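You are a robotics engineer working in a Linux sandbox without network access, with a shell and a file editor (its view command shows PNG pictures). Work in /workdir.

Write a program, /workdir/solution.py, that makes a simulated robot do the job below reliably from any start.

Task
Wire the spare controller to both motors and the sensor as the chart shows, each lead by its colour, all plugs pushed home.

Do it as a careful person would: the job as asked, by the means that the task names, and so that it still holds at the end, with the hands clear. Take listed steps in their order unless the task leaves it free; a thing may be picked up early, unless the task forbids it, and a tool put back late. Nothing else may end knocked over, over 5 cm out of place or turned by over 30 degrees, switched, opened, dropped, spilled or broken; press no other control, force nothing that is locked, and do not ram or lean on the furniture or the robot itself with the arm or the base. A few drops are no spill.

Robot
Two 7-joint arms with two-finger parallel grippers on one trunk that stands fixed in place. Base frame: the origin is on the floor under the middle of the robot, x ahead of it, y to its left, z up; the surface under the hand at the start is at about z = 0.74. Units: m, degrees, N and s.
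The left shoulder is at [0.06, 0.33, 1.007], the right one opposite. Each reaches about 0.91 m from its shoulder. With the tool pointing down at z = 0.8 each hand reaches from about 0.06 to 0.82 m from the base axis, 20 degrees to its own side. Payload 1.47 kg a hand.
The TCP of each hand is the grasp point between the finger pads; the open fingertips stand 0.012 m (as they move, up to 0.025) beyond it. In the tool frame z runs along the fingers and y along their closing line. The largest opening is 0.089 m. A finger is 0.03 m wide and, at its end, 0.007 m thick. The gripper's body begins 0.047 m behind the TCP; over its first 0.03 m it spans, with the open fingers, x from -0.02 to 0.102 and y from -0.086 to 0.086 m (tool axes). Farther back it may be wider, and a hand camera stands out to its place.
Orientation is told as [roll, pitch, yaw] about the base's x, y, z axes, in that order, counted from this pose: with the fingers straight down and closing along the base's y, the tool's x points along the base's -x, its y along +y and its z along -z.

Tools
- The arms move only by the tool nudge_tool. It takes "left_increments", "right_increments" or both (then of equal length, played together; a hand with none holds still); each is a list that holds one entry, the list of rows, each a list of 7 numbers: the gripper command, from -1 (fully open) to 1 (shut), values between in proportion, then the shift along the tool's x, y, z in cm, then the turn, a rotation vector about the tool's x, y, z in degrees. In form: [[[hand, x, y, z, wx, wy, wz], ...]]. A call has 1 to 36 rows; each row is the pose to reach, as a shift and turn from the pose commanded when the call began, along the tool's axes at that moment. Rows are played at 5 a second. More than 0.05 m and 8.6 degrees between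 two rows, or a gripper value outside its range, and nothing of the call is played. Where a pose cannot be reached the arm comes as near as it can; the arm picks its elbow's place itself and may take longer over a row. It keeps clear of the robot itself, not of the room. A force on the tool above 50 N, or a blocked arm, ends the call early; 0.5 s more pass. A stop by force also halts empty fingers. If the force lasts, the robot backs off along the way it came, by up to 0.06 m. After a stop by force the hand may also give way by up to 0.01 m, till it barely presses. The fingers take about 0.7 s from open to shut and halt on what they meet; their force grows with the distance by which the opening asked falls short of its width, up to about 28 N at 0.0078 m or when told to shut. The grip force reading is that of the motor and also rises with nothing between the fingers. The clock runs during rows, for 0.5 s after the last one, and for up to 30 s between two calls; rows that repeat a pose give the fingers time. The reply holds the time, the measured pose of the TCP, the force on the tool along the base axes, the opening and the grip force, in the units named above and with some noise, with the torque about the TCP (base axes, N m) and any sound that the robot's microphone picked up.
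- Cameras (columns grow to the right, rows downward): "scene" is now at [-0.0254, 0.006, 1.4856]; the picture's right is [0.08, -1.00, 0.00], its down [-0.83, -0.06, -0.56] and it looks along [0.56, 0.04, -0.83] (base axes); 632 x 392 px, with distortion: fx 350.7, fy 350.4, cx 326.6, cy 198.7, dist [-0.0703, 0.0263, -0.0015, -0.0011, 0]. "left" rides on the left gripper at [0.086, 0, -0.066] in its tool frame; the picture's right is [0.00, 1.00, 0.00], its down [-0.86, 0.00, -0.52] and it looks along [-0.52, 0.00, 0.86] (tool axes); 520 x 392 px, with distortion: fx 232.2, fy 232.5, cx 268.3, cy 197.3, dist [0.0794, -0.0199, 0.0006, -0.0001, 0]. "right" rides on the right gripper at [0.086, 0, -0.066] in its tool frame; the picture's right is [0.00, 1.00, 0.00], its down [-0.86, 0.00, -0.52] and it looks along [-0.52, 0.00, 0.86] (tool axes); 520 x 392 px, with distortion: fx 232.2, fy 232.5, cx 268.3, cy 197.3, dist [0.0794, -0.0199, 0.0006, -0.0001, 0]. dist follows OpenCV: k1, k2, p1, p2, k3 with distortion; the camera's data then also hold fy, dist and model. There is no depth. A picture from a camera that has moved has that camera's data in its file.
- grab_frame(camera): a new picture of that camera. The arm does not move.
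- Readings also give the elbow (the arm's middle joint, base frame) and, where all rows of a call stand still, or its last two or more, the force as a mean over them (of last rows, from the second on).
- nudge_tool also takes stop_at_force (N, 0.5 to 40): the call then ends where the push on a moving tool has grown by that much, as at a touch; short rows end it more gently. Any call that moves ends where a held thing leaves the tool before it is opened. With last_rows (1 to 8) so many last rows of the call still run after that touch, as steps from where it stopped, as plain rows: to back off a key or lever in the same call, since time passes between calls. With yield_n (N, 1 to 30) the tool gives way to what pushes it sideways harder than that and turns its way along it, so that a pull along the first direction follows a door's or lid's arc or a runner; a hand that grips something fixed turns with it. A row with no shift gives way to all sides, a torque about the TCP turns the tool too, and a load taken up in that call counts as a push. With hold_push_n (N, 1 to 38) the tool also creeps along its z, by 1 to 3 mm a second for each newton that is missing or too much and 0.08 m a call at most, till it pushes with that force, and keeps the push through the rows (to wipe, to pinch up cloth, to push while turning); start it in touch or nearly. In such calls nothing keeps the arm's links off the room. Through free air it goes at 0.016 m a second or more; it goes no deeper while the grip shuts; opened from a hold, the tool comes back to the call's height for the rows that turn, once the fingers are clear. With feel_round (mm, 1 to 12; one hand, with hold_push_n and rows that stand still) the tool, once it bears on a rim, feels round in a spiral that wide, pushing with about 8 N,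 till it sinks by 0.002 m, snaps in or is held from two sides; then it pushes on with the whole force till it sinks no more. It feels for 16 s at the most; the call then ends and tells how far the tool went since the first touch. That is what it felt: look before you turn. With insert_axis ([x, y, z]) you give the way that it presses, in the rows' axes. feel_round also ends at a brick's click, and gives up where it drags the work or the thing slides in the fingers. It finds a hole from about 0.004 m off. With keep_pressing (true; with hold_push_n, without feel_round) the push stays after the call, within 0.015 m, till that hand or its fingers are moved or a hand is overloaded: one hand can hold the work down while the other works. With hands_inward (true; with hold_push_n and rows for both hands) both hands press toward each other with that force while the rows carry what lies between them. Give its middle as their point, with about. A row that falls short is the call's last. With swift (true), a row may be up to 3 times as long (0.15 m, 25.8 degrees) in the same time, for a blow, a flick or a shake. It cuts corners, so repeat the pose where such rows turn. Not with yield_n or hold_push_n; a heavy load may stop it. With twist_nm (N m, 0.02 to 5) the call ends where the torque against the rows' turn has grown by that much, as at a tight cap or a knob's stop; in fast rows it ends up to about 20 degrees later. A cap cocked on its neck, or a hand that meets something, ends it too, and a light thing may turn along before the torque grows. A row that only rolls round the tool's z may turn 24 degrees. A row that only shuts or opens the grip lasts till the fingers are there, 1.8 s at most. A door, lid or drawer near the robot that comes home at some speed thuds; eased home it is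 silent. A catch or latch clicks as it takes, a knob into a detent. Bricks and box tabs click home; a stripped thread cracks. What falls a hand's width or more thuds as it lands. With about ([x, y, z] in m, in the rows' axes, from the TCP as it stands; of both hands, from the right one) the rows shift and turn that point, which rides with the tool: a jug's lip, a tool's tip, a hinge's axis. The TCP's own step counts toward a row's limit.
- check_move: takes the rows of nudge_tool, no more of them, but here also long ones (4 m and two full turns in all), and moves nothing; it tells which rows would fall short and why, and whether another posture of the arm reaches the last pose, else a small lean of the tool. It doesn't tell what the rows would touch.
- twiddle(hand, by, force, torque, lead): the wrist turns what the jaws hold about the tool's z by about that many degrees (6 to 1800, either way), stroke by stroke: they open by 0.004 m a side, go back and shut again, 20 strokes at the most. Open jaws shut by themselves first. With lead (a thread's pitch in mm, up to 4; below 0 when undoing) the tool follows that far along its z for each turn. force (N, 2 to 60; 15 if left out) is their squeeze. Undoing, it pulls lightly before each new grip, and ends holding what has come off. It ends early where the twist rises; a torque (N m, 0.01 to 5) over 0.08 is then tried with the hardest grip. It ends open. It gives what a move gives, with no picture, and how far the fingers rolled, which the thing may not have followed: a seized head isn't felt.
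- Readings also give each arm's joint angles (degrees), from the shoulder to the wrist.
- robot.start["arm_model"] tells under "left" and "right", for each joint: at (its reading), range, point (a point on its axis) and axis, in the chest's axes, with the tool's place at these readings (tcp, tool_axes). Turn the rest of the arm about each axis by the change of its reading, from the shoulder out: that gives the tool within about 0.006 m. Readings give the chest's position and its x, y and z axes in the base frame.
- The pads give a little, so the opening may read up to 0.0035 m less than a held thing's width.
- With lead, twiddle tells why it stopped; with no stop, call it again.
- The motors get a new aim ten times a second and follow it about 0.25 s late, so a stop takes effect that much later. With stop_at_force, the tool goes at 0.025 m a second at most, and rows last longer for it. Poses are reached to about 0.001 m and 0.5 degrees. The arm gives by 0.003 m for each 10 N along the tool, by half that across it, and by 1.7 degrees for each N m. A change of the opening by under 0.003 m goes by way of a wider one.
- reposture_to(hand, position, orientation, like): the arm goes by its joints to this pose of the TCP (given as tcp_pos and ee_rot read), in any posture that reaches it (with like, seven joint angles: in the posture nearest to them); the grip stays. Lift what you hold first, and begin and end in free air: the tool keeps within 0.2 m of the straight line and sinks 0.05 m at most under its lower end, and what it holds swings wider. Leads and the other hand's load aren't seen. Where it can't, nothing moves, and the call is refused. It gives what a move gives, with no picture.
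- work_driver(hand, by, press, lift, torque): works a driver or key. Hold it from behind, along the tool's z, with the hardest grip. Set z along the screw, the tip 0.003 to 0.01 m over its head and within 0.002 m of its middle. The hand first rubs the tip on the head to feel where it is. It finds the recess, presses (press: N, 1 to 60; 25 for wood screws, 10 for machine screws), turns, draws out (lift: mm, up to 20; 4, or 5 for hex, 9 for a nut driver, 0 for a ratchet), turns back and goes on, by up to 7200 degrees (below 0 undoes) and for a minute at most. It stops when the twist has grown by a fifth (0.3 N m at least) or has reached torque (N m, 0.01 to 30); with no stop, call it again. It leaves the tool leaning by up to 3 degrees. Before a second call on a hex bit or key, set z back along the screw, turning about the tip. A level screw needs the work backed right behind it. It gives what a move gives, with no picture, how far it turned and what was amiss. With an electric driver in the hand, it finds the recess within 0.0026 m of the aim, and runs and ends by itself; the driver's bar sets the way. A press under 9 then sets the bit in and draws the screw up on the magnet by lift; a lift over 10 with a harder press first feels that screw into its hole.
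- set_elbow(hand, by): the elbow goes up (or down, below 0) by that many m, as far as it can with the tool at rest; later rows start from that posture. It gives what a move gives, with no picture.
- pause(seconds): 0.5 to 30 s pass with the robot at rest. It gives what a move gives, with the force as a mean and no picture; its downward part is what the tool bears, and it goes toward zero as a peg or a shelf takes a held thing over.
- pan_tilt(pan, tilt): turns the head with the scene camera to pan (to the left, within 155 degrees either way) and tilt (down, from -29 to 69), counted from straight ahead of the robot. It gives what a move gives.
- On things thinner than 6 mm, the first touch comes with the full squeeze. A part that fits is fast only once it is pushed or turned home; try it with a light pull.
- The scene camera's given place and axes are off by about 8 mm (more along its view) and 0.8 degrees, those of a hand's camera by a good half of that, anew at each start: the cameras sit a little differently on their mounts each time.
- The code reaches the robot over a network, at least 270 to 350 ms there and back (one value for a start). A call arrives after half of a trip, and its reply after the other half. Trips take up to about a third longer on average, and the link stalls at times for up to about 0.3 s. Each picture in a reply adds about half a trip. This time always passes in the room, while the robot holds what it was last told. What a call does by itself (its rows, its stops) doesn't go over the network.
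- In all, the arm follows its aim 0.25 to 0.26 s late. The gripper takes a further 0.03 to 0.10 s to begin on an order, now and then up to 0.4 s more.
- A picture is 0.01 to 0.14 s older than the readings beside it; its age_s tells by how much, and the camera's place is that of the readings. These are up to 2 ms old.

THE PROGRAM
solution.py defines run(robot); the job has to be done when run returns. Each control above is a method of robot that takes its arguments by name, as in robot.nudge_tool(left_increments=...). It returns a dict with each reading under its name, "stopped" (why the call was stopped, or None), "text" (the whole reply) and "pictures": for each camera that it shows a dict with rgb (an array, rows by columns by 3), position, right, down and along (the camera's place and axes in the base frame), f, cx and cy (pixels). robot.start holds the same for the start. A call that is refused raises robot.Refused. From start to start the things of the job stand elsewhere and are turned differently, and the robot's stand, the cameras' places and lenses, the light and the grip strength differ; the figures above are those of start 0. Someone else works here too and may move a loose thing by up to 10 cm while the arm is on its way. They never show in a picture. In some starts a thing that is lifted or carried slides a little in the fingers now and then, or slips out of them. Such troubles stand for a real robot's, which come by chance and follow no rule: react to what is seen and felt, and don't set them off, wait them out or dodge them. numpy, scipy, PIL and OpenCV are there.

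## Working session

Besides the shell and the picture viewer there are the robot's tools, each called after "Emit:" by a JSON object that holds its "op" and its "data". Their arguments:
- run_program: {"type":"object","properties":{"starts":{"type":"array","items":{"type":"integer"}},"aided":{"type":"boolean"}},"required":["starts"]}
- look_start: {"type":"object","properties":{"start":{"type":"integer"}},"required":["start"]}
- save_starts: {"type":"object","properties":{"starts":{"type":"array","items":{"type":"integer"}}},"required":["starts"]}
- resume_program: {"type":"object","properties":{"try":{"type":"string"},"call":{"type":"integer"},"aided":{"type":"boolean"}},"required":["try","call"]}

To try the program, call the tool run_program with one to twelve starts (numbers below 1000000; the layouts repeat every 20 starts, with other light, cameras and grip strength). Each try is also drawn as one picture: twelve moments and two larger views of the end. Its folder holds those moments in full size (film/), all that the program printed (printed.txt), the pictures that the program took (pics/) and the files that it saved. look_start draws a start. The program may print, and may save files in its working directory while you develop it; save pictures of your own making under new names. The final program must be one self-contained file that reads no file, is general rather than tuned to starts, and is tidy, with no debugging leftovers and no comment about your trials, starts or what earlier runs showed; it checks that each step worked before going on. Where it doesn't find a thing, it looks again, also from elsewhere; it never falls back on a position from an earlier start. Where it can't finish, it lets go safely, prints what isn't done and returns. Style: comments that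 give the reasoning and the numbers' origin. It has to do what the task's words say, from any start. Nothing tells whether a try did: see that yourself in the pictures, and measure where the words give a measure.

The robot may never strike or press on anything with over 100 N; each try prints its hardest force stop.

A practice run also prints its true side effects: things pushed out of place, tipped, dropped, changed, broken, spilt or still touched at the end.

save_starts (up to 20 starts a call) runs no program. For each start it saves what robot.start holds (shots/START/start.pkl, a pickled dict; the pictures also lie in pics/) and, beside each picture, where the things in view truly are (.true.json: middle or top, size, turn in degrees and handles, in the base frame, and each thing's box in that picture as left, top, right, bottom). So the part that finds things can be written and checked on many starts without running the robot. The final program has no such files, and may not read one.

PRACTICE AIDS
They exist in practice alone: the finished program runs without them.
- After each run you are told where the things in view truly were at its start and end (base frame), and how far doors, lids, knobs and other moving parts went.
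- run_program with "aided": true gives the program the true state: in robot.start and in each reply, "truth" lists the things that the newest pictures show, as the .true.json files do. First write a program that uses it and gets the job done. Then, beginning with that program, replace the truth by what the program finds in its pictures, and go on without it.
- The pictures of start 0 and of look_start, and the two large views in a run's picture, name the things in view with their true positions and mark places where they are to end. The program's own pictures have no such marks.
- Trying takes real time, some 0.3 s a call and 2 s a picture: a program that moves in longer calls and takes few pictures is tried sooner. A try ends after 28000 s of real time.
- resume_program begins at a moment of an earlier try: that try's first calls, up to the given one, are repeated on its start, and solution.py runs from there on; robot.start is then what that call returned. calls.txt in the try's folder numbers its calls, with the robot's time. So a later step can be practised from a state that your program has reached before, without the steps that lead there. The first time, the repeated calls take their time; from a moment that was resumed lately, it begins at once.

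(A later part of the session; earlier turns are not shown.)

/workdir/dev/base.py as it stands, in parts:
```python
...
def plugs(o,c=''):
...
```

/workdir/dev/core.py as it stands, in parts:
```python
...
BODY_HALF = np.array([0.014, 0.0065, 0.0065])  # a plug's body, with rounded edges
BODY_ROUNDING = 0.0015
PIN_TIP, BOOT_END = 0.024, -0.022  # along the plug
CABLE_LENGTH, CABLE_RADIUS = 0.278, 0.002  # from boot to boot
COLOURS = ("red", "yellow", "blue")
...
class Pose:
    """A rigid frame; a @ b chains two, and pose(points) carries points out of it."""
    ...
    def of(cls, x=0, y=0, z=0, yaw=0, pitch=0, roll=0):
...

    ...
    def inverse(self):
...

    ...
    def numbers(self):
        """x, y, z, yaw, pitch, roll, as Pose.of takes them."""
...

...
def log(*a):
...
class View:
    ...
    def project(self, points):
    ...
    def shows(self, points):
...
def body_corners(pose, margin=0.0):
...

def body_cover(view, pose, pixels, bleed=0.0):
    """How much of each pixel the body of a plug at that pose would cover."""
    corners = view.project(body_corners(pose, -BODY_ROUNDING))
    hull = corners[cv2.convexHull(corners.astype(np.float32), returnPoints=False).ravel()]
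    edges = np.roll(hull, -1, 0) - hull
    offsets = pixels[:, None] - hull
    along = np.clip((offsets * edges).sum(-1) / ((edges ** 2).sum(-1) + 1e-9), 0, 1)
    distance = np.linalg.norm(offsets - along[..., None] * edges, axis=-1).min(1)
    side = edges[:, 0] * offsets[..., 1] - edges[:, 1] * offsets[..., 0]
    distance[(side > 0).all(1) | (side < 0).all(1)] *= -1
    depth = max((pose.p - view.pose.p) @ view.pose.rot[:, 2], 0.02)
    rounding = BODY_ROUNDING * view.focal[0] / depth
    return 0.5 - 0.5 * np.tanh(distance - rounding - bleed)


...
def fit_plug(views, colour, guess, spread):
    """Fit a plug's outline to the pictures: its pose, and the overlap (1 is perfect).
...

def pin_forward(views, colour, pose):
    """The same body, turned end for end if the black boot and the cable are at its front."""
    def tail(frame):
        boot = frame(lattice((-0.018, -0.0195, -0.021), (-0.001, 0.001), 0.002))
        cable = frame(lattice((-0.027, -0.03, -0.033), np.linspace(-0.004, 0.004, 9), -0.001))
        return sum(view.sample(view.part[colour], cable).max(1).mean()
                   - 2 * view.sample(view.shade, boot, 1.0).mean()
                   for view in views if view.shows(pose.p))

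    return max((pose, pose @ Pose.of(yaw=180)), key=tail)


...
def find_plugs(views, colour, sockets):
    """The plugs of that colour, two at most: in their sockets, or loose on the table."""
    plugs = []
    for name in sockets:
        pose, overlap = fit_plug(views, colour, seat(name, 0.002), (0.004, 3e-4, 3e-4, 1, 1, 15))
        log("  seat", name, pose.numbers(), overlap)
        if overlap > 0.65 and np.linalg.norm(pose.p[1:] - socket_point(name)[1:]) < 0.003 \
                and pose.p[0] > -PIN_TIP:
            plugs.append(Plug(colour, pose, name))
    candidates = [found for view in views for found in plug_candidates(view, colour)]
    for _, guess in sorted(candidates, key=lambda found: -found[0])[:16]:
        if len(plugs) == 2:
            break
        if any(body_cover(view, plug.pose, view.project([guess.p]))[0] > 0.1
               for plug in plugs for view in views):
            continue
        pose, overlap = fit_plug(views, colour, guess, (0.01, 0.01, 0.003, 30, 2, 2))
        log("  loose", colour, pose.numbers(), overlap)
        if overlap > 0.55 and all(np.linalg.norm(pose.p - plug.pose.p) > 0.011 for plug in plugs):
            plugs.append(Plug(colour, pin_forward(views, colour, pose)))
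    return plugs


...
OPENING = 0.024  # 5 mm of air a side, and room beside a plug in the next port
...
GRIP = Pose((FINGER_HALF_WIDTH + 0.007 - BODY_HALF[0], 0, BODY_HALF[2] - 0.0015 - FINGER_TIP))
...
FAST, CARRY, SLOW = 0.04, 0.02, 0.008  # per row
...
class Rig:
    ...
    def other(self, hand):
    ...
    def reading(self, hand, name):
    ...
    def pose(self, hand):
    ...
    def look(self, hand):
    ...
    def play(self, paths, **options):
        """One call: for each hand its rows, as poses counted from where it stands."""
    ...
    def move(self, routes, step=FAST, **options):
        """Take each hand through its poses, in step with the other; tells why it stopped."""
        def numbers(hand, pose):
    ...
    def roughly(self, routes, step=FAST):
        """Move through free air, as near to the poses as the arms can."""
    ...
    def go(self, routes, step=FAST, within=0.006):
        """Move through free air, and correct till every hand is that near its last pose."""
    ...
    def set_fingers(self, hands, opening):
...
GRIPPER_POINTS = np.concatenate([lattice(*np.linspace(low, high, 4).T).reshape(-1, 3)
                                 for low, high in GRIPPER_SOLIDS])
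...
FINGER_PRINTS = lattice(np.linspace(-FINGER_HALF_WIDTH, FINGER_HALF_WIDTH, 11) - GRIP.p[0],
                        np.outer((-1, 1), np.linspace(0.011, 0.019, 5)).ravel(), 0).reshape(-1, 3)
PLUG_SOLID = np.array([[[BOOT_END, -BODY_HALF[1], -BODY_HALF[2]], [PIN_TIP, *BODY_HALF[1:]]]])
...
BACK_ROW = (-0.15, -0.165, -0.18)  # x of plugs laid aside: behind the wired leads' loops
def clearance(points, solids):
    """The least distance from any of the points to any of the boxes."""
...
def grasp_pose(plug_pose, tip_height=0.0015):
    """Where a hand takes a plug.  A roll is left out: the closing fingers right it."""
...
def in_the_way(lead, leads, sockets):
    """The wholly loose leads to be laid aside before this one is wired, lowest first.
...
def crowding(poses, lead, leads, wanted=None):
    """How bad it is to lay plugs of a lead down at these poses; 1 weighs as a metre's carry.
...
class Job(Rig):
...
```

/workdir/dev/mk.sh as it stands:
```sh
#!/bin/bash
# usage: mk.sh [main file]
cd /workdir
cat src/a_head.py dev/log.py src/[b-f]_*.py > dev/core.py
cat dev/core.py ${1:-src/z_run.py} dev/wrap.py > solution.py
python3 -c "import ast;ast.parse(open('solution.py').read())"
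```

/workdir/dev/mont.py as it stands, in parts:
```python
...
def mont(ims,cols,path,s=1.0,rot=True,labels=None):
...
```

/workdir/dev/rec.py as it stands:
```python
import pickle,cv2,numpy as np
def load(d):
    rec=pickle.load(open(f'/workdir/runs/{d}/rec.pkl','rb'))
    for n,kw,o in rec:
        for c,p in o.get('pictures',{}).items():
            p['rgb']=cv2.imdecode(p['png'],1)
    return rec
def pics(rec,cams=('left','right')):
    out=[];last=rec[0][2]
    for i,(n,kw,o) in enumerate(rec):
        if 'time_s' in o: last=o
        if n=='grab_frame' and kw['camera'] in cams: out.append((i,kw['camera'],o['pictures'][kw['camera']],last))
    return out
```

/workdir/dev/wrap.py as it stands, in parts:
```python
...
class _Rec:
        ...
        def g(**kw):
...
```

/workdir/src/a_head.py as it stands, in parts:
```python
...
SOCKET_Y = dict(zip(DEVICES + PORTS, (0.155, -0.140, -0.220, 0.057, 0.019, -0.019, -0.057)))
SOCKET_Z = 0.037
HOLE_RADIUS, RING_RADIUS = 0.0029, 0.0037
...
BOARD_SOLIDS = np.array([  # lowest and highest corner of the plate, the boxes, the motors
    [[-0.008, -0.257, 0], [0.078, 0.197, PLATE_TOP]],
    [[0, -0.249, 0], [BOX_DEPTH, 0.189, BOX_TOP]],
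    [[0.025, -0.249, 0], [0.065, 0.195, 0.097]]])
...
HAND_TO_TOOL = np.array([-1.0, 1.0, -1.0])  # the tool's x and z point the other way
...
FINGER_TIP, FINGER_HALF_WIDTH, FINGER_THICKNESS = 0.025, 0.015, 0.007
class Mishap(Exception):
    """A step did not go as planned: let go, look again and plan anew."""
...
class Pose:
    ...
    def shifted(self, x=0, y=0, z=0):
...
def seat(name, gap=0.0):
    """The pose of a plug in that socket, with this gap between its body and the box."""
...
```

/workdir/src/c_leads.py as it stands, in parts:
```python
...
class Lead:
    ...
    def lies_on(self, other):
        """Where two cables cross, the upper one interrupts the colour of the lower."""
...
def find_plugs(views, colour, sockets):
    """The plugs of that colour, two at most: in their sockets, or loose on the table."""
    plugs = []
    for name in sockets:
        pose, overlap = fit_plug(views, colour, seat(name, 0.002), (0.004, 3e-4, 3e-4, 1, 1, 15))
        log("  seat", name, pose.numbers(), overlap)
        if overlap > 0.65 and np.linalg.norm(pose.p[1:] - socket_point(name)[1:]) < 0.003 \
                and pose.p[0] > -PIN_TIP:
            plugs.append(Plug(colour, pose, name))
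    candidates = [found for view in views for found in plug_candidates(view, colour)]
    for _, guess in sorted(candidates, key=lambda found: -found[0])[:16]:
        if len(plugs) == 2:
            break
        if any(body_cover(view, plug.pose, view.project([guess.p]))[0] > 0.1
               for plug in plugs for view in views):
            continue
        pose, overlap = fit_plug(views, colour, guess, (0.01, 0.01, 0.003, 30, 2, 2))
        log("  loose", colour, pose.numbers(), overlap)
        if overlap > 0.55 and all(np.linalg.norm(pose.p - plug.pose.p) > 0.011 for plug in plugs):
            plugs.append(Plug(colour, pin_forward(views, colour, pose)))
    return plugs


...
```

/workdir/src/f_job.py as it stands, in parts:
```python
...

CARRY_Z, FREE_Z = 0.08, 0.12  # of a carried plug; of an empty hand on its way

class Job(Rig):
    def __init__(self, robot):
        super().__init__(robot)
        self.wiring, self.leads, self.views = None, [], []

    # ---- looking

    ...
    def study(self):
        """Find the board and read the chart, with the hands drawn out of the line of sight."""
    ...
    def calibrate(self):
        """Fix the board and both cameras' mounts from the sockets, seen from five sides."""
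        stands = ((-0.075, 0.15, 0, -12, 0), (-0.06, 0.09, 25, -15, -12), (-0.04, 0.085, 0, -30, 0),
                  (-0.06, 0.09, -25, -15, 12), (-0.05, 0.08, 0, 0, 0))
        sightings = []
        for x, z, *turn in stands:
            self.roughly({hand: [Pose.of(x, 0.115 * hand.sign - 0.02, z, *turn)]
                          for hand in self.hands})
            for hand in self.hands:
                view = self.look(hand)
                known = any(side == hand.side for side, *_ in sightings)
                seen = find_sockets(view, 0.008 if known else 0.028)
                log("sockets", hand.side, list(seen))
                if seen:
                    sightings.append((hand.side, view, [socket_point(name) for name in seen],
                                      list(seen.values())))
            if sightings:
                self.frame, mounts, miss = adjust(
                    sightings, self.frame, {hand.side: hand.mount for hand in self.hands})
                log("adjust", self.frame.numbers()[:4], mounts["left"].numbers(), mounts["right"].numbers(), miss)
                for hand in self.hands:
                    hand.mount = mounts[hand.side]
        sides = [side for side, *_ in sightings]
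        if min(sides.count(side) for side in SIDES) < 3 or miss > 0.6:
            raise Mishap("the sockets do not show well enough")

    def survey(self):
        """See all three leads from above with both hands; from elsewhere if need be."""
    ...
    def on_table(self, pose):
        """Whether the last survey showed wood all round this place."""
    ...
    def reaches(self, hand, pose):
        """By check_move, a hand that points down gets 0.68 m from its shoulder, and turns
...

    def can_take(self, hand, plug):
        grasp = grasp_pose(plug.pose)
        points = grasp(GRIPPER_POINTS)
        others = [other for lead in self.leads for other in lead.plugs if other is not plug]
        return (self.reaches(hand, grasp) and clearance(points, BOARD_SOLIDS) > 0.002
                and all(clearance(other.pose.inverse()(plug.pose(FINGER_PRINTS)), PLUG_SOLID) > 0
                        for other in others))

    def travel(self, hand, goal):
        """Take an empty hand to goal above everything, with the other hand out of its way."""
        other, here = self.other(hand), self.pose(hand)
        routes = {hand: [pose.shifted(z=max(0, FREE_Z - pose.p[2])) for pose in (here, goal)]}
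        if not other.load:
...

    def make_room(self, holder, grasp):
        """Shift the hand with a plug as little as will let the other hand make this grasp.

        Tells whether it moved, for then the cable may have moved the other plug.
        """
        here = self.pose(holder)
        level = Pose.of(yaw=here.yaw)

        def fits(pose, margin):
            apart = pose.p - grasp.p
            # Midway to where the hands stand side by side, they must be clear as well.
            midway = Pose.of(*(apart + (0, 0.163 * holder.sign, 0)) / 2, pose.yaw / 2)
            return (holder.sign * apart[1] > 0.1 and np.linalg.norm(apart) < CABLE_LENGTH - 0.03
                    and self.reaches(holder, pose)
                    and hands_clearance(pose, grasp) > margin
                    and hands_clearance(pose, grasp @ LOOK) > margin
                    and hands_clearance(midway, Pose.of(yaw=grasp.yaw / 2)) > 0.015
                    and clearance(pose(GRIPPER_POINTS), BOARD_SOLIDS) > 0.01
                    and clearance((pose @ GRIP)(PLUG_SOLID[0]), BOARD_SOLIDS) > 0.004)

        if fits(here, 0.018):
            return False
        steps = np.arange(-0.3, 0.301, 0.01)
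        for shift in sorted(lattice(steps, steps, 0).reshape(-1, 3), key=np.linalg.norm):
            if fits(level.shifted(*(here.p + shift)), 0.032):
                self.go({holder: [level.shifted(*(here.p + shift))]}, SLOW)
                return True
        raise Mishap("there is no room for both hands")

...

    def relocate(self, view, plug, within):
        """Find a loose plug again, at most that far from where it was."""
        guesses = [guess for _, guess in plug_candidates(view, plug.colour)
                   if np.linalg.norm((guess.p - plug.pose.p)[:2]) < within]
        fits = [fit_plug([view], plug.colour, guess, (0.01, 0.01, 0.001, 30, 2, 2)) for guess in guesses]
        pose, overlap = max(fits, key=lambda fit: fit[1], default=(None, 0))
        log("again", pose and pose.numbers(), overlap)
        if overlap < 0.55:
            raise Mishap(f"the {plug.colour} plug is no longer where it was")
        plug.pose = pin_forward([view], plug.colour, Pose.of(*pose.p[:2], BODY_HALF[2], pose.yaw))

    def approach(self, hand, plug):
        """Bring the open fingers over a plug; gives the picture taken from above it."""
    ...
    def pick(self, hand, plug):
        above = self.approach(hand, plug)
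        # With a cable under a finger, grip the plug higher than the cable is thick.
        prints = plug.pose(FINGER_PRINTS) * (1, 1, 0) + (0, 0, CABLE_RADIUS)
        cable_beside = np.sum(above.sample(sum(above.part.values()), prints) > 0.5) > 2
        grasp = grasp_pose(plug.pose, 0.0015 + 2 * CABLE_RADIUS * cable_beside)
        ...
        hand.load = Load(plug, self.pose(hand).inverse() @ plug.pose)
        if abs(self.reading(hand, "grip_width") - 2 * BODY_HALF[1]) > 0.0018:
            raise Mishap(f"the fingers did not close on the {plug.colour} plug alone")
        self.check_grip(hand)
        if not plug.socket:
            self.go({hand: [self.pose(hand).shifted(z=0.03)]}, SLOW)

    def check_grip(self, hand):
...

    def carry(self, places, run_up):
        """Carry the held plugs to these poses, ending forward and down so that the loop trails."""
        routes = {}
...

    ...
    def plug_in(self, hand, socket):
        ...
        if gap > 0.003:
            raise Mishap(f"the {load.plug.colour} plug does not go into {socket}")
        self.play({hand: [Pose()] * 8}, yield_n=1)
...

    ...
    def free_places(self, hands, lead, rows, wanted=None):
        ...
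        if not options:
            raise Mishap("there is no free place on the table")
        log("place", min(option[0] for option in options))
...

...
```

View /workdir/runs/008_start20/film.png

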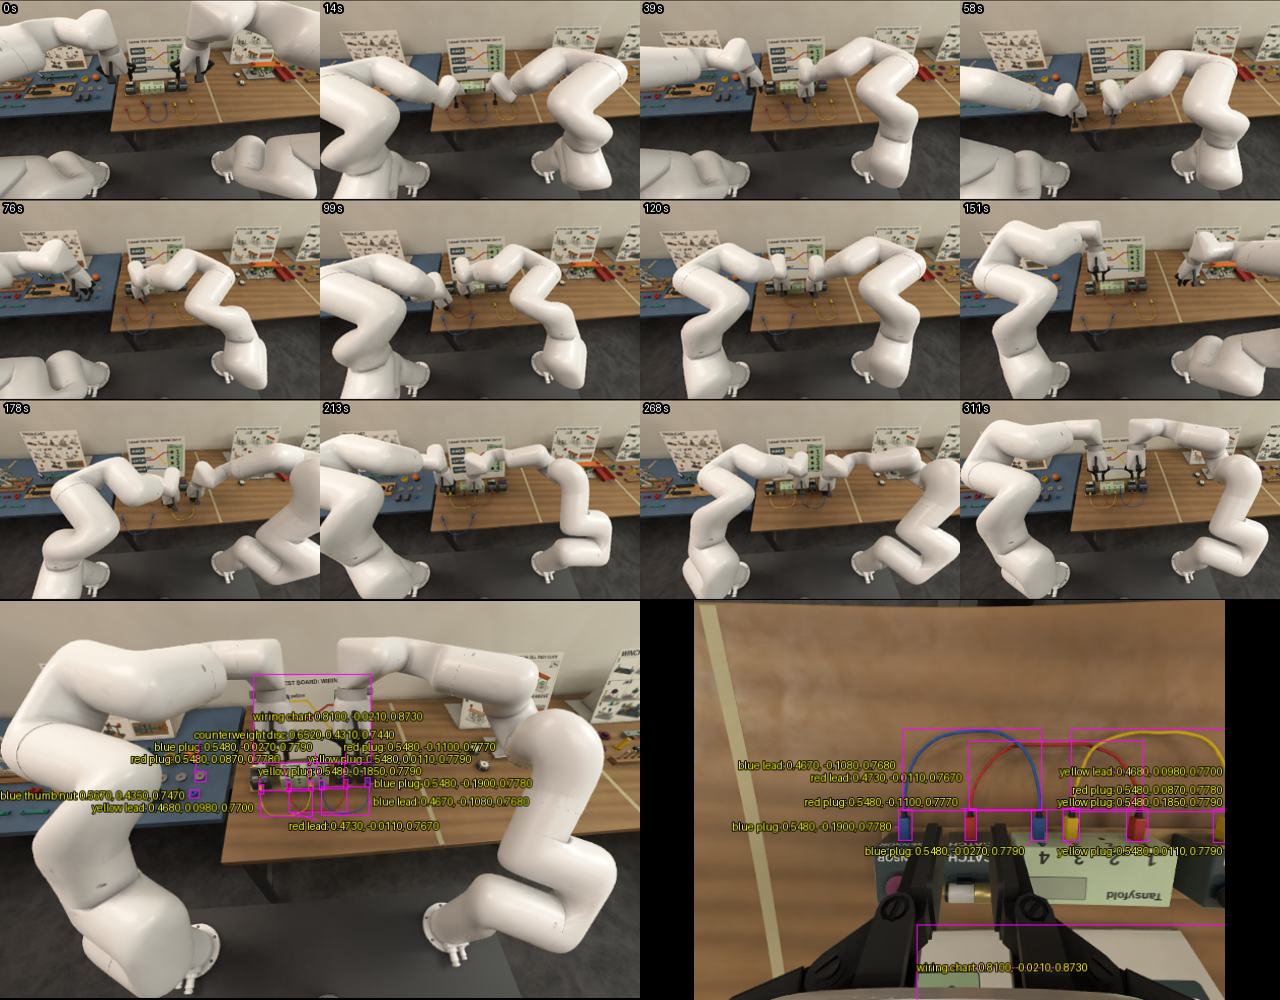

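```bash
cd /workdir; grep -E 'STATE|place|gap|hold_push|near|beside|CRASH' runs/008_start20/printed.txt | sed -E 's/insert_axis=\[[^]]*\]//; s/; the commanded pose is now the measured one//; s/hold_push_n=15 feel_round=4//; s/tool went since the first touch//; s/it sank and bears again, or is held from two sides/SANK/' | cut -c1-260
```

```text
# STATE {'red': ['blue'], 'yellow': ['red', 'blue'], 'blue': ['yellow']}
# near [ 0.4732 -0.0539  0.7466  4.8359  8.4456  2.707 ] 0.919
# beside False
# near [ 0.4657  0.0632  0.7457 17.5486  4.8024  0.1309] 0.9185
# beside False
# place 0.3677
# STATE {'red': [], 'yellow': ['red'], 'blue': ['yellow']}
# near [ 0.5028  0.1064  0.7465 22.9827  7.244   0.1057] 0.9175
# beside False
# near [ 0.4582  0.2148  0.7463 38.5123  4.3802  0.5474] 0.9225
# beside False
71 nudge   t=111.5 L[0.5411 0.0873 0.7975][0.3 1.6 -0.7]F[-6.99 0.11 2.47]w0.0131 the left : [0.0073, 0.0, 0.001]|heard: snap|stopped in row 10 (left hand): SANK T:r[0.548 0.087 0.778]/-1/89
# gap port 1 0.0003929 [-0.0004  0.0003  0.0013]
82 nudge   t=131.3 R[0.5404 -0.1094 0.7997][-1.2 4.2 -0.2]F[-7.66 -0.64 1.33]w0.0128 the right : [0.0072, 0.0003, 0.0021]|heard: snap|stopped in row 10 (right hand): SANK T:r[0.548 -0.11 0.777]/0/92
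# gap CATCH 0.0003449 [-0.0003 -0.0008 -0.0002]
# STATE {'yellow': [], 'blue': ['yellow']}
# near [ 0.4575 -0.1182  0.7459 10.414   4.2807  9.1381] 0.9061
# beside False
# near [  0.473   -0.2353   0.7454  -5.2013   5.8452 -13.6286] 0.9085
# beside False
116 nudge   t=189.9 L[0.5408 0.1852 0.7995][-0.1 2.2 -0.1]F[-7.12 -0.27 2.09]w0.013 the left : [0.0073, 0.0, 0.0011]|heard: snap|stopped in row 10 (left hand): SANK T:y[0.548 0.185 0.779]/0/88
# gap WINCH -0.0003436 [0.0003 0.     0.0016]
126 nudge   t=208.5 R[0.5409 0.0115 0.7989][-1.1 2.3 0.0]F[-6.89 -1.05 1.92]w0.0126 the right : [0.0074, 0.0003, 0.0011]|heard: snap|stopped in row 10 (right hand): SANK T:y[0.548 0.011 0.779]/0/88
# gap port 3 -0.0007747 [ 0.0008 -0.0006  0.0016]
# STATE {'blue': []}
# near [  0.3827   0.0325   0.7466 -16.336    8.7703   2.7301] 0.915
# beside False
# near [ 0.3827  0.2314  0.7454 23.7157  3.6356  0.5622] 0.9158
# beside False
162 nudge   t=268.1 L[0.5447 -0.0274 0.799][1.8 2.4 0.0]F[-7.22 0.68 1.58]w0.0129 the left : [0.0073, -0.0005, 0.001]|heard: snap|stopped in row 10 (left hand): SANK T:b[0.548 -0.027 0.779]/0/87
# gap port 4 -0.000835 [0.0008 0.0002 0.0016]
173 nudge   t=294.1 R[0.5435 -0.1896 0.8012][-0.4 7.4 0.0]F[-7.97 0.28 -0.99]w0.0127 the right : [0.0091, 0.0, 0.0033]|heard: snap|stopped in row 10 (right hand): SANK T:b[0.548 -0.027 0.779]/0/88 b[0.548 -0.19 0.778]/0/90
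# gap SENSOR -0.0001716 [ 0.0002 -0.0004  0.0006]
# STATE {}
```

```bash
cd /workdir; cat > dev/show.sh <<'E'
#!/bin/bash
# usage: show.sh run from to
awk -v a=$2 -v b=$3 '/^[0-9]+ /{n=$1} n>=a && n<=b' /workdir/runs/$1/printed.txt | grep -v '^#   ' | grep -vE '^[0-9]+ grab_ camera=[a-z]+$' | sed -E 's/insert_axis=\[[^]]*\]//; s/; the commanded pose[^T]*//; s/hold_push_n=/hp/; s/feel_round=/fr/; s/stop_at_force=/sf/; s/tool went since the first touch//; s/it sank and bears again, or is held from two sides/SANK/; s/the force on the tool changed by as much as was asked/FORCE/; s/nudge //; s/np.float64//g; s/array//g; s/0\.0([ \]])/0\1/g; s/([0-9]\.[0-9]{4})[0-9]+/\1/g; s/  +/ /g' | cut -c1-${4:-250}
E
bash dev/show.sh 008_start20 136 162
```

```text
# STATE {'blue': []}
137 t=227.8 L[0.4655 0.297 0.9421][0.1 0.0 -0.1]F[-0.2 0.3 -0.5]w0.0242 
138 t=230.5 R[0.3946 0.0295 0.8422][0.2 14.5 -16.7]F[0.0 -1.0 -0.8]w0.0239 
# again [ -0.1807 0.0034 0.006 -16.3611 -0.642 0.0294] 0.9372
140 t=232.6 R[0.3736 0.0356 0.7935][0.0 0.2 -16.4]F[-0.1 0.7 0.0]w0.0239 
141 t=233.9 R[0.3744 0.0356 0.7896][0.1 -0.2 -16.4]F[-0.2 -0.8 -0.3]w0.0239 
142 t=235.2 R[0.3733 0.0345 0.7906][0.1 -0.2 -16.4]F[0.4 0.6 -0.1]w0.0239 
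# near [ 0.3827 0.0325 0.7466 -16.336 8.7703 2.7301] 0.915
# beside False
144 t=237.2 R[0.3764 0.0341 0.7884][0.0 8.9 -16.3]F[-0.3 0.0 0.3]w0.0239 
145 sf4 t=239.2 R[0.3777 0.0339 0.7698][0.0 8.9 -16.3]F[0.4 -0.2 0.6]w0.0239 
146 t=240.8 R[0.3778 0.0338 0.7699][0.0 8.9 -16.3]F[-0.01 0.15 0.12]w0.0132 T:b[0.382 0.033 0.747]/-17/90
# marks right (([-0.6864, -0.8701, -0.9307]), (-0.0008)) [ 0.0076 0. -0.0223 0. -0.1297 0. ]
148 t=243.1 R[0.3781 0.0334 0.7992][-0.5 8.7 -16.4]F[0.3 -0.1 -0.1]w0.0132 T:b[0.382 0.032 0.776]/-17/90
149 t=245.5 L[0.3943 0.2346 0.8437][-0.1 14.6 23.3]F[0.6 -0.3 0.7]w0.0242 
# again [-0.1811 0.2012 0.0061 24.0292 -0.3294 1.5028] 0.9361
151 t=247.7 L[0.3703 0.2276 0.7917][0.0 0.1 23.8]F[-0.4 0.6 -0.1]w0.0242 
152 t=248.9 L[0.3739 0.2264 0.7901][-0.1 0.2 23.8]F[0.0 0.2 0.7]w0.0242 T:b[0.382 0.032 0.776]/-16/90
# near [ 0.3827 0.2314 0.7454 23.7157 3.6356 0.5622] 0.9158
# beside False
154 sf4 t=251.7 L[0.3761 0.2308 0.7664][0.2 -0.1 24.0]F[0.3 -0.3 -0.5]w0.0242 
155 t=253.4 L[0.3763 0.2307 0.7667][0.1 -0.2 24.0]F[-0.03 -0.1 0.07]w0.0131 T:b[0.38 0.233 0.747]/24/90
# marks left (([-0.6338, -0.7911, -0.8485]), (-0.0002)) [ 0.0051 0. -0.0197 0. 0.1995 0. ]
157 t=255.7 L[0.3749 0.2302 0.7969][0.1 -0.2 24.0]F[-0.5 1.0 -0.5]w0.0131 T:b[0.379 0.232 0.777]/24/90
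158 t=261.0 L[0.52 -0.0276 0.7961][-0.2 -0.4 -0.1]F[-0.6 -0.1 0.8]w0.0131 R[0.5186 -0.1908 0.7993][0.2 0.2 0.0]F[0.4 -0.4 -0.9]w0.0131 T:b[0.524 -0.028 0.776]/0/90 b[0.526 -0.191 0.777]/0/99
# marks left (([-0.6353, -0.7903, -0.8485]), (-0.0005)) [ 0.0051 0. -0.0197 0. 0.1995 0. ]
160 t=262.9 L[0.5308 -0.0269 0.7976][-0.1 0.1 -0.1]F[0.4 -0.1 -0.7]w0.0131 T:b[0.535 -0.027 0.778]/0/90
161 t=264.1 L[0.5291 -0.0268 0.7972][0.1 -0.4 -0.1]F[-0.3 0.2 -0.6]w0.0131 T:b[0.533 -0.027 0.777]/0/90
162 hp15 fr4 t=268.1 L[0.5447 -0.0274 0.799][1.8 2.4 0.0]F[-7.22 0.68 1.58]w0.0129 the left : [0.0073, -0.0005, 0.001]|heard: snap|stopped in row 10 (left hand): SANKT:b[0.548 -0.027 0.779]/0/87
# gap port 4 -0.0008 [0.0008 0.0002 0.0016]
```

```bash
cd /workdir; cat >> dev/rec.py <<'E'

import re
class Fake:
    def __init__(s): s.start=None
    def grab_frame(s,camera): return {'pictures':{camera:s.p}}
def views(d,core):
    """calibrated views of a run: {call: (view, hand pose, reply, side)}, rig"""
    rec=load(d); t=open(f'/workdir/runs/{d}/printed.txt').read()
    l=[x for x in t.split('\n') if x.startswith('# adjust')][-1]
    a=[np.array(x.split(),float) for x in re.findall(r'\[([^\]]*)\]',l)]
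    f=Fake(); rig=core.Job(f); rig.frame=core.Pose.of(*a[0]); rig.left.mount=core.Pose.of(*a[1]); rig.right.mount=core.Pose.of(*a[2])
    out={}
    for i,c,p,o in pics(rec):
        f.p=p; rig.reply=o; h=getattr(rig,c); v=rig.look(h); v.hand=rig.pose(h); v.reply=o; v.side=c; v.truth=rec[i][2].get('truth'); v.h=h
        out[i]=v
    return out,rig,t
def tplugs(v,rig,core):
    return [(t['name'].split()[0],rig.frame.inverse()@core.Pose.of(*t['centre'],t['yaw']+90,90-t['tilt'])@core.Pose((-0.001,0,0))) for t in v.truth if 'plug' in t['name']]
E
cat > /tmp/a.py <<'E'
import sys,time; sys.path.insert(0,'dev')
from rec import *; import core; from mont import mont
from core import *
V,rig,t=views('008_start20',core)
L=t.split('\n'); pairs=[]; g=[]
for l in L:
    if 'grab_' in l: g.append(int(l.split()[0]))
    if l.startswith('# near'): pairs.append(g[-2:])
ims=[]
for a,b in pairs[0:6:2]:
    c,p=min(tplugs(V[b],rig,core),key=lambda q:np.linalg.norm(q[1].p-V[b].hand.p))
    q,ov=fit_plug([V[a],V[b]],c,Pose.of(*p.p[:2],0.0065,p.yaw),(0.01,0.01,0.002,30,.01,.01)); log(c,p.numbers(),q.numbers(),ov)
    for v in (V[a],V[b]):
        u=v.project(q.p).round().astype(int); S=4; R=44
        for layer in (v.rgb,np.repeat(v.part[c][...,None]*255,3,-1)):
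            im=cv2.resize(layer[u[1]-R:u[1]+R,u[0]-30:u[0]+30].astype(np.uint8),None,fx=S,fy=S,interpolation=cv2.INTER_CUBIC)
            h=cv2.convexHull(((v.project(body_corners(q))-u+(30,R)+0.5)*S-0.5).round().astype(np.int32))
            if layer is not v.rgb: cv2.polylines(im,[h],True,(0,200,0),1)
            ims.append(im)
mont(ims,4,'/tmp/m.png')
E
python3 /tmp/a.py
```

```text
# blue [-0.091  -0.0826  0.0055  4.041   0.      0.    ] [-0.0895 -0.0837  0.0048  4.657   0.      0.0001] 0.9035
# red [-0.0611  0.0771  0.0055 23.041   0.      0.    ] [-0.0601  0.0765  0.0051 22.9705  0.0001  0.    ] 0.912
# yellow [-0.107  -0.1477  0.0055  8.041   0.      0.    ] [-0.1054 -0.1481  0.0049  8.9609  0.0001  0.0002] 0.8918
```

View /tmp/m.png

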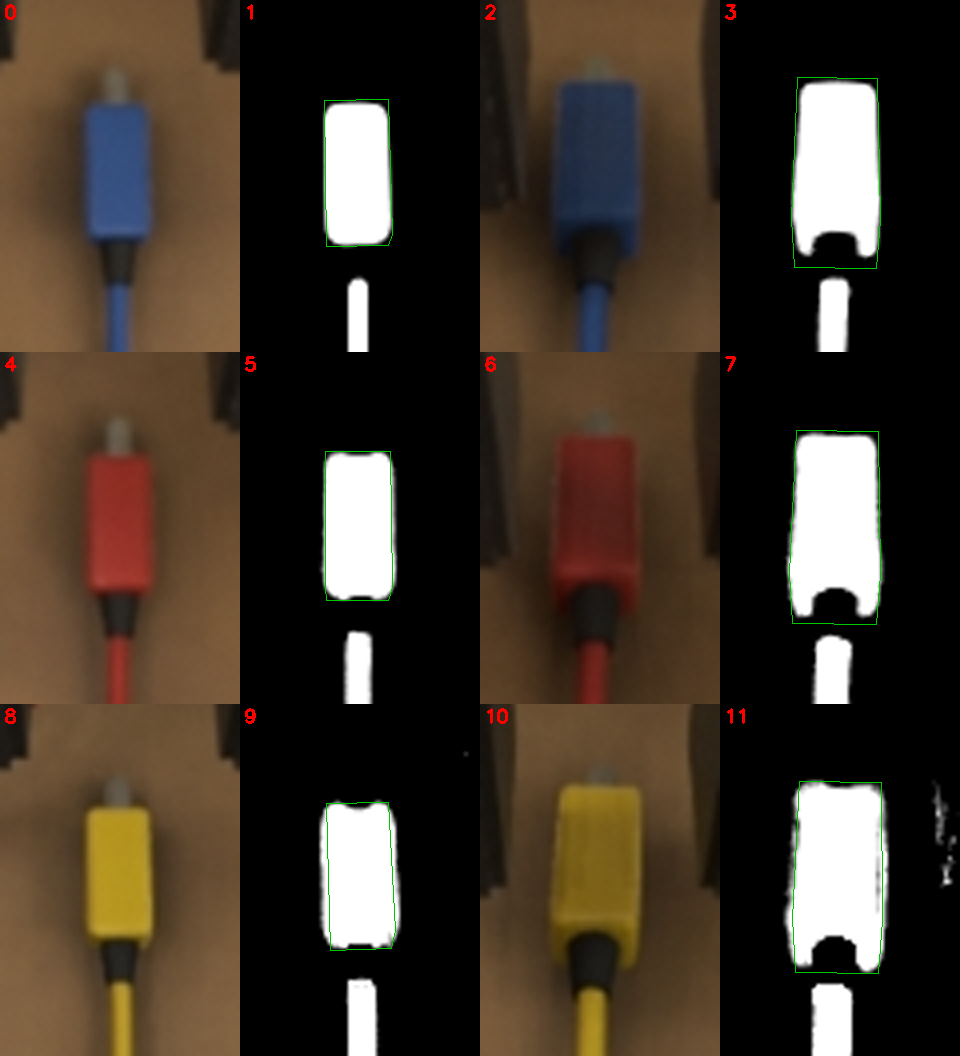

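```bash
cd /workdir; python3 - <<'E'
s=open('src/c_leads.py').read()
a=s.index('def body_cover('); b=s.index('def pin_forward(')
new='''def hull_cover(view, points, rounding, pixels, bleed=0.0):
    """How much of each pixel is covered by the hull of these points, grown by rounding."""
    corners = view.project(points)
    hull = corners[cv2.convexHull(corners.astype(np.float32), returnPoints=False).ravel()]
    edges = np.roll(hull, -1, 0) - hull
    offsets = pixels[:, None] - hull
    along = np.clip((offsets * edges).sum(-1) / ((edges ** 2).sum(-1) + 1e-9), 0, 1)
    distance = np.linalg.norm(offsets - along[..., None] * edges, axis=-1).min(1)
    side = edges[:, 0] * offsets[..., 1] - edges[:, 1] * offsets[..., 0]
    distance[(side > 0).all(1) | (side < 0).all(1)] *= -1
    depth = max((points.mean(0) - view.pose.p) @ view.pose.rot[:, 2], 0.02)
    return 0.5 - 0.5 * np.tanh(distance - rounding * view.focal[0] / depth - bleed)


def rings(*sections):
    """Points round a plug's axis, for each (x, radius)."""
    angles = np.radians(np.arange(0, 360, 30))
    return np.array([(x, r * np.cos(a), r * np.sin(a)) for x, r in sections for a in angles])


BOOT = rings((-BODY_HALF[0], 0.0043), (BOOT_END, 0.0026))
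CABLE_STUB = rings((BOOT_END, CABLE_RADIUS), (BOOT_END - 0.02, CABLE_RADIUS))


def plug_cover(view, pose, pixels, bleed=0.0):
    """How much of each pixel would have the lead's colour, with a plug at that pose."""
    body = hull_cover(view, body_corners(pose, -BODY_ROUNDING), BODY_ROUNDING, pixels, bleed)
    beside_boot = 1 - hull_cover(view, pose(BOOT), 0, pixels, -bleed)
    cable = hull_cover(view, pose(CABLE_STUB), 0, pixels, bleed)
    if pose.inverse()(view.pose.p)[0] < -BODY_HALF[0]:  # seen from behind
        return np.maximum(body * beside_boot, cable)
    return np.maximum(body, cable * beside_boot)


def patch_round(view, pose, colour):
    """The pixels round a plug, their part of its colour, and how far each one counts."""
    near = np.r_[body_corners(pose, 0.005), pose(rings((BOOT_END - 0.002, 0.005)))]
    mask = np.zeros_like(view.unhidden)
    cv2.fillConvexPoly(mask, cv2.convexHull(np.round(view.project(near)).astype(np.int32)), 1.0)
    rows, columns = np.nonzero(mask * view.unhidden)
    part = view.part[colour][rows, columns]
    # Another lead may be hiding this one.
    others = sum(view.part[other][rows, columns] for other in COLOURS if other != colour)
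    return np.c_[columns, rows].astype(float), part, np.where(others > 0.5, 0.3, 1.0)


def fit_plug(views, colour, guess, spread):
    """Fit a plug's outline to the pictures: its pose, and the overlap (1 is perfect).

    spread tells how far x, y, z, yaw, pitch and roll may well be from the guess.
    """
    views = [view for view in views if view.shows(guess.p)]
    if not views:
        return guess, 0.0
    patches = [patch_round(view, guess, colour) for view in views]
    part, weight = (np.concatenate([patch[i] for patch in patches]) for i in (1, 2))
    first = guess.numbers()

    def cover(v):  # the seventh unknown: how far the colour bleeds, in pixels
        pose = Pose.of(*(first + v[:6] * spread))
        return np.concatenate([plug_cover(view, pose, patch[0], 0.2 * v[6])
                               for view, patch in zip(views, patches)])

    best = optimize.least_squares(lambda v: np.r_[weight * (cover(v) - part), v], np.zeros(7),
                                  ftol=1e-4, max_nfev=30).x
    drawn = cover(best)
    overlap = weight @ np.minimum(drawn, part) / (weight @ drawn + 1e-6)
    spill = weight @ (part * (drawn < 0.1)) / (weight @ (drawn < 0.1) + 1e-6)
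    return Pose.of(*(first + best[:6] * spread)), overlap - spill


'''
s=s[:a]+new+s[b:]
s=s.replace("body_cover(view, plug.pose","plug_cover(view, plug.pose")
open('src/c_leads.py','w').write(s)
E
bash dev/mk.sh
cat > dev/t6.py <<'E'
import sys,time; sys.path.insert(0,'/workdir/dev')
from rec import *; import core; from mont import mont
from core import *
ims=[]
for d in sys.argv[1:]:
  V,rig,t=views(d,core)
  pairs=[]; g=[]
  for l in t.split('\n'):
    if 'grab_' in l: g.append(int(l.split()[0]))
    if l.startswith('# near') and g[-2:] not in pairs: pairs.append(g[-2:])
  for a,b in pairs:
    c,p=min(tplugs(V[b],rig,core),key=lambda q:np.linalg.norm(q[1].p-V[b].hand.p)); t0=time.time()
    q,ov=fit_plug([V[a],V[b]],c,Pose.of(*p.p[:2],0.0065,p.yaw),(0.01,0.01,0.004,30,10,10)); log(c,V[a].side,(q.numbers()-p.numbers())*[1e3,1e3,1e3,1,1,1],q.p[2],ov,time.time()-t0)
    for v in (V[a],V[b]):
        u=v.project(q.p).round().astype(int); S=3; R=44
        px=np.stack(np.meshgrid(np.arange(-22,22)+u[0],np.arange(-R,R-10)+u[1]),-1)
        cov=plug_cover(v,q,px.reshape(-1,2).astype(float)).reshape(px.shape[:2]); pt=v.part[c][px[...,1],px[...,0]]
        ims.append(cv2.resize((np.stack([pt,cov,cov],-1)*255).astype(np.uint8),None,fx=S,fy=S,interpolation=cv2.INTER_NEAREST))
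mont(ims[:16],8,'/tmp/m.png')
E
python3 dev/t6.py 008_start20 006_start0 006_start4
```

```text
# blue right [ 1.1344 -1.0099 -0.4954  0.5166 -0.4151  1.9249] 0.005005 0.9322 0.4039
# blue left [ 1.4822 -0.9699 -0.9891 -0.3775 -2.0757 -0.9748] 0.004511 0.9333 0.4115
# red right [ 0.601  -0.6159 -0.2649  0.0213  0.0105  1.6207] 0.005235 0.9437 0.3578
# red left [ 1.1642 -0.333  -0.3444  0.4008 -0.9861 -0.3729] 0.005156 0.9491 0.3656
# yellow left [ 0.7652 -0.3338 -0.1601  0.7302 -1.0233  7.2819] 0.00534 0.9428 0.6336
# yellow right [  0.6114  -1.3933  -1.0448  -0.9099   0.2208 -11.483 ] 0.004455 0.9435 0.4937
# blue right [ 0.3785 -1.4592 -0.371   0.59   -0.4962  2.3228] 0.005129 0.9266 0.6523
# blue left [ 1.5825 -0.6474 -1.3472  0.692  -2.4451  0.5141] 0.004153 0.9359 0.4691
# red left [ 0.2977  1.7993 -0.3619  0.5154 -0.6668  2.7578] 0.005438 0.9494 0.4349
# red left [ 1.3769  1.1539  0.379   0.4716 -0.8611  0.5796] 0.005179 0.9491 0.37
```

View /tmp/m.png

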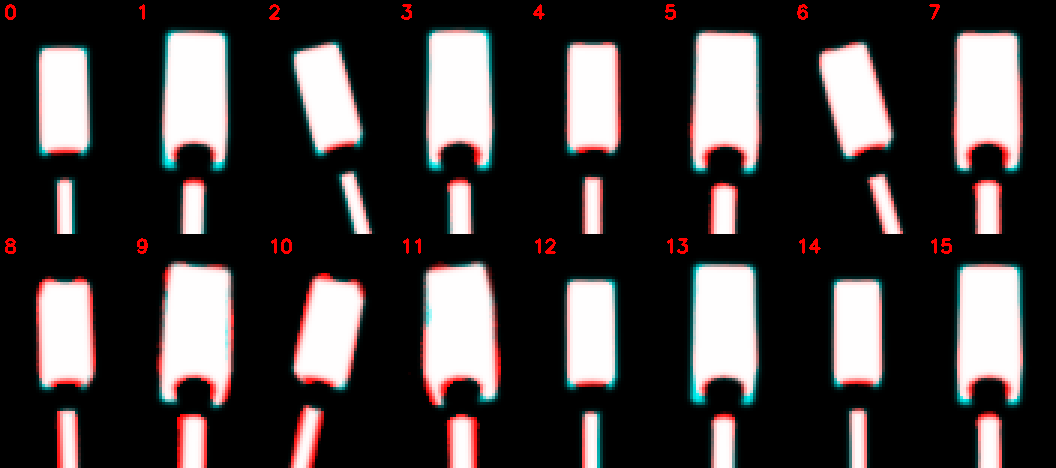

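```bash
cd /workdir; python3 - <<'E'
import re
def sub(f,a,b,n=1):
    s=open(f).read(); assert a in s,(f,a); open(f,'w').write(s.replace(a,b))
sub('src/a_head.py','SOCKET_Z = 0.037','SOCKET_Z = 0.038')
sub('src/c_leads.py','''BOOT = rings((-BODY_HALF[0], 0.0043), (BOOT_END, 0.0026))
CABLE_STUB = rings((BOOT_END, CABLE_RADIUS), (BOOT_END - 0.02, CABLE_RADIUS))''','''# Colour bleeds into black, so the boot looks half a millimetre smaller than it is.
BOOT = rings((-BODY_HALF[0] - 0.0005, 0.0038), (BOOT_END, 0.0022))
CABLE_STUB = rings((BOOT_END + 0.0005, CABLE_RADIUS), (BOOT_END - 0.02, CABLE_RADIUS))''')
sub('src/c_leads.py','0.2 * v[6]','0.35 * v[6]')
sub('src/c_leads.py','''        pose, overlap = fit_plug(views, colour, guess, (0.01, 0.01, 0.003, 30, 2, 2))''','''        pose, overlap = fit_plug(views, colour, pin_forward(views, colour, guess),
                                 (0.01, 0.01, 0.003, 30, 2, 2))''')
sub('src/c_leads.py','(0.004, 3e-4, 3e-4, 1, 1, 15)','(0.004, 3e-4, 3e-4, 1, 1, 2)')
s=open('src/f_job.py').read()
a=s.index('    def can_take('); b=s.index('    def make_room(')
s=s[:a]+'''    def rise(self, hands):
        """Lift empty hands clear of all plugs and cables, and a little away from the boxes."""
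        low = {hand: self.pose(hand) for hand in hands if self.pose(hand).p[2] < FREE_Z - 0.01}
        if low:
            self.roughly({hand: [pose.shifted(x=-0.006, z=FREE_Z - pose.p[2])]
                          for hand, pose in low.items()}, CARRY)

    def step_aside(self, idle, goal):
        """Take an empty hand well away from where the other one is going."""
        self.rise([idle])
        aside = max(idle.sign * self.pose(idle).p[1], idle.sign * goal.p[1] + 0.27,
                    idle.sign * self.pose(self.other(idle)).p[1] + 0.2)
        self.roughly({idle: [Pose((-0.1, idle.sign * aside, 0.2))]})

    def travel(self, hand, goal):
        """Take an empty hand to goal, over everything on the table."""
        if not self.other(hand).load:
            self.step_aside(self.other(hand), goal)
        self.rise([hand])
        self.go({hand: [goal.shifted(z=max(0, FREE_Z - goal.p[2])), goal]})

'''+s[b:]
a=s.index('    def relocate(')
s=s[:a]+'''    def can_take(self, hand, plug):
        """Whether the hand gets to this plug untouched, and has not failed on it twice."""
        grasp = grasp_pose(plug.pose)
        prints = plug.pose(FINGER_PRINTS)
        others = [other for lead in self.leads for other in lead.plugs if other is not plug]
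        failures = sum(failed is hand and np.linalg.norm(place - plug.pose.p) < 0.01
                       for failed, place in self.failed_picks)
        return (failures < 2 and self.reaches(hand, grasp)
                and clearance(grasp(GRIPPER_POINTS), BOARD_SOLIDS) > 0.002
                and all(clearance(other.pose.inverse()(prints), PLUG_SOLID) > 0 for other in others))

'''+s[a:]
s=s.replace('''        above = self.approach(hand, plug)
''','''        self.failed_picks.append((hand, plug.pose.p))  # till it has worked
        above = self.approach(hand, plug)
''').replace('''        self.check_grip(hand)
        if not plug.socket:
''','''        self.check_grip(hand)
        self.failed_picks.pop()
        if not plug.socket:
''').replace("self.wiring, self.leads, self.views = None, [], []\n","self.wiring, self.leads, self.views = None, [], []\n        self.calibrated, self.failed_picks, self.laid_aside = False, [], 0\n")
s=s.replace("CARRY_Z, FREE_Z = 0.08, 0.12","CARRY_Z, FREE_Z = 0.07, 0.11")
s=s.replace('''            raise Mishap("the sockets do not show well enough")
''','''            raise Mishap("the sockets do not show well enough")
        self.calibrated = True
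''')
a=s.index('    def carry(')
s=s[:a]+'''    def carry(self, places, run_up):
        """Carry the held plugs to these poses, ending forward and down so that the loop trails."""
        routes = {}
        for hand, place in places.items():
            here, goal = self.pose(hand), place @ hand.load.grip.inverse()
            if not self.other(hand).load:
                self.step_aside(self.other(hand), goal)
            backed = here.shifted(x=min(0, -0.05 - here.p[0]))  # the pin out of any socket
            routes[hand] = [backed, *(pose.shifted(z=CARRY_Z - GRIP.p[2] - pose.p[2])
                                      for pose in (backed, goal.shifted(x=-run_up))), goal]
        self.go(routes, CARRY)

    def lay_down(self, rows, wanted=None):
        places = self.free_places(rows, wanted)
        self.carry({hand: place.shifted(z=0.008) for hand, place in places.items()}, 0.04)
        self.move({hand: [place @ hand.load.grip.inverse()] for hand, place in places.items()},
                  0.002, stop_at_force=3)
        self.release(list(places))

    def release(self, hands):
        for hand in hands:
            hand.load = None
        self.set_fingers(hands, OPENING)
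        self.rise(hands)

    def plug_in(self, hand, socket):
        load = hand.load
        self.check_grip(hand)
        self.go({hand: [seat(socket, 0.014) @ load.grip.inverse()]}, SLOW, within=0.001)
        axis = (load.grip.rot[:, 0] * HAND_TO_TOOL).tolist()
        self.play({hand: [Pose()] * 10}, hold_push_n=15, feel_round=4, insert_axis=axis)
        gap = seat(socket).p[0] - (self.pose(hand) @ load.grip).p[0]
        log("gap", socket, gap, (self.pose(hand) @ load.grip).p - seat(socket).p)
        if gap > 0.003:
            raise Mishap(f"the {load.plug.colour} plug does not go into {socket}")
        self.play({hand: [Pose()] * 5}, yield_n=1)
        self.play({hand: [Pose((-0.0003 * (i + 1), 0, 0)) for i in range(14)]}, stop_at_force=3)
        self.play({hand: [Pose((0.001 * (i + 1), 0, 0)) for i in range(12)]}, stop_at_force=12)
        self.check_grip(hand)
        load.plug.socket, load.plug.pose = socket, seat(socket)
        self.release([hand])

    # ---- handling a lead

    @property
    def loaded(self):
        return [hand for hand in self.hands if hand.load]

    def take(self, lead):
        """Take a plug in each hand, or else one plug in whichever hand gets at it."""
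        pairs = list(zip(self.hands, lead.plugs))
        if len(lead.loose) == 2 and all(self.can_take(*pair) for pair in pairs):
            # The hand that reaches across goes first, and then makes room toward its own side.
            middle = self.frame((lead.plugs[0].pose.p + lead.plugs[1].pose.p) / 2)
            for hand, plug in pairs if middle[1] < 0 else pairs[::-1]:
                self.pick(hand, plug)
            return
        options = [(hand, plug) for hand in self.hands for plug in lead.loose if self.can_take(hand, plug)]
        if not options:
            raise Mishap(f"no hand gets at a {lead.colour} plug")
        self.pick(*max(options, key=lambda option: (bool(self.socket_for(option[0], lead)),
                                                    option[0].sign * self.frame(option[1].pose.p)[1])))

    def socket_for(self, hand, lead):
        """An empty socket of this lead that the hand reaches, its own side's first."""
        filled = [plug.socket for plug in lead.plugs]
        return next((name for name in self.wiring[lead.colour][::hand.sign]
                     if name not in filled and self.reaches(hand, seat(name, 0.03))), None)

    def free_places(self, rows, wanted):
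        """The best poses on the table, at one of these x, for the plugs in the hands."""
        hands = self.loaded
        lead = self.leads[COLOURS.index(hands[0].load.plug.colour)]
        origin = np.mean([self.pose(hand).p for hand in hands], 0)
        options = []
        for x, y, span in itertools.product(rows, np.arange(-0.35, 0.25, 0.01),
                                            (0.17, 0.2) if len(hands) == 2 else (0,)):
            places = {hand: Pose((x, y + hand.sign * span / 2, BODY_HALF[2])) for hand in hands}
            if all(self.reaches(hand, place) and self.reaches(hand, place.shifted(x=-0.05))
                   and all(has_slack(place, plug.pose) for plug in lead.plugs if plug.socket)
                   and self.on_table(place) for hand, place in places.items()):
                cost = crowding(list(places.values()), lead, self.leads, wanted)
                options.append((cost + np.hypot(x - origin[0], y - origin[1]) + span, places))
        if not options:
            raise Mishap("there is no free place on the table")
        log("place", min(option[0] for option in options))
        return min(options, key=lambda option: option[0])[1]

    def wire(self, lead):
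        self.take(lead)
        sockets = {hand: self.socket_for(hand, lead) for hand in self.loaded}
        if None in sockets.values():
            raise Mishap(f"the {lead.colour} plug has to change hands")
        self.carry({hand: seat(socket, 0.022) for hand, socket in sockets.items()}, 0.04)
        for hand, socket in sockets.items():
            self.plug_in(hand, socket)

    def let_go(self):
        """Lay down whatever is still held, and lift the hands."""
        empty = [hand for hand in self.loaded if self.reading(hand, "grip_width") < 0.001]
        low = [hand for hand in self.loaded if self.pose(hand).p[2] < FINGER_TIP + 0.012]
        if empty + low:
            self.release(empty + low)
        if self.loaded:
            self.lay_down(np.arange(-0.05, -0.19, -0.02))
        self.rise(self.hands)

    def advance(self):
        """Take the next step that the survey calls for; False if there is none."""
        waiting = {lead: in_the_way(lead, self.leads, self.wiring[lead.colour])
                   for lead in self.leads if lead.loose}
        log("STATE", {lead.colour: [other.colour for other in waiting[lead]] for lead in waiting})
        if not waiting:
            return False
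        lead = min(waiting, key=lambda lead: (len(waiting[lead]), len(lead.loose)))
        if waiting[lead] and self.laid_aside < 6:
            self.take(min(waiting[lead], key=lambda lower: sum(
                other.lies_on(lower) for other in waiting if other is not lower)))
            self.lay_down(BACK_ROW, lead)
            self.laid_aside += 1
        else:
            self.wire(lead)
        return True


E
cat > src/z_run.py <<'E'
def run(robot):
    job = Job(robot)
    for _ in range(12):
        try:
            if not job.calibrated:
                job.study()
                job.calibrate()
            job.let_go()
            job.survey()
            if not job.advance():
                print("All six plugs are home, as the chart shows.")
                return
        except (Mishap, robot.Refused) as mishap:
            print(f"Looking again: {mishap}.")
E
echo
```

```text
  File "<stdin>", line 65
    s=s[:a]+'''    def carry(self, places, run_up):
            ^
SyntaxError: unterminated triple-quoted string literal (detected at line 189)
```

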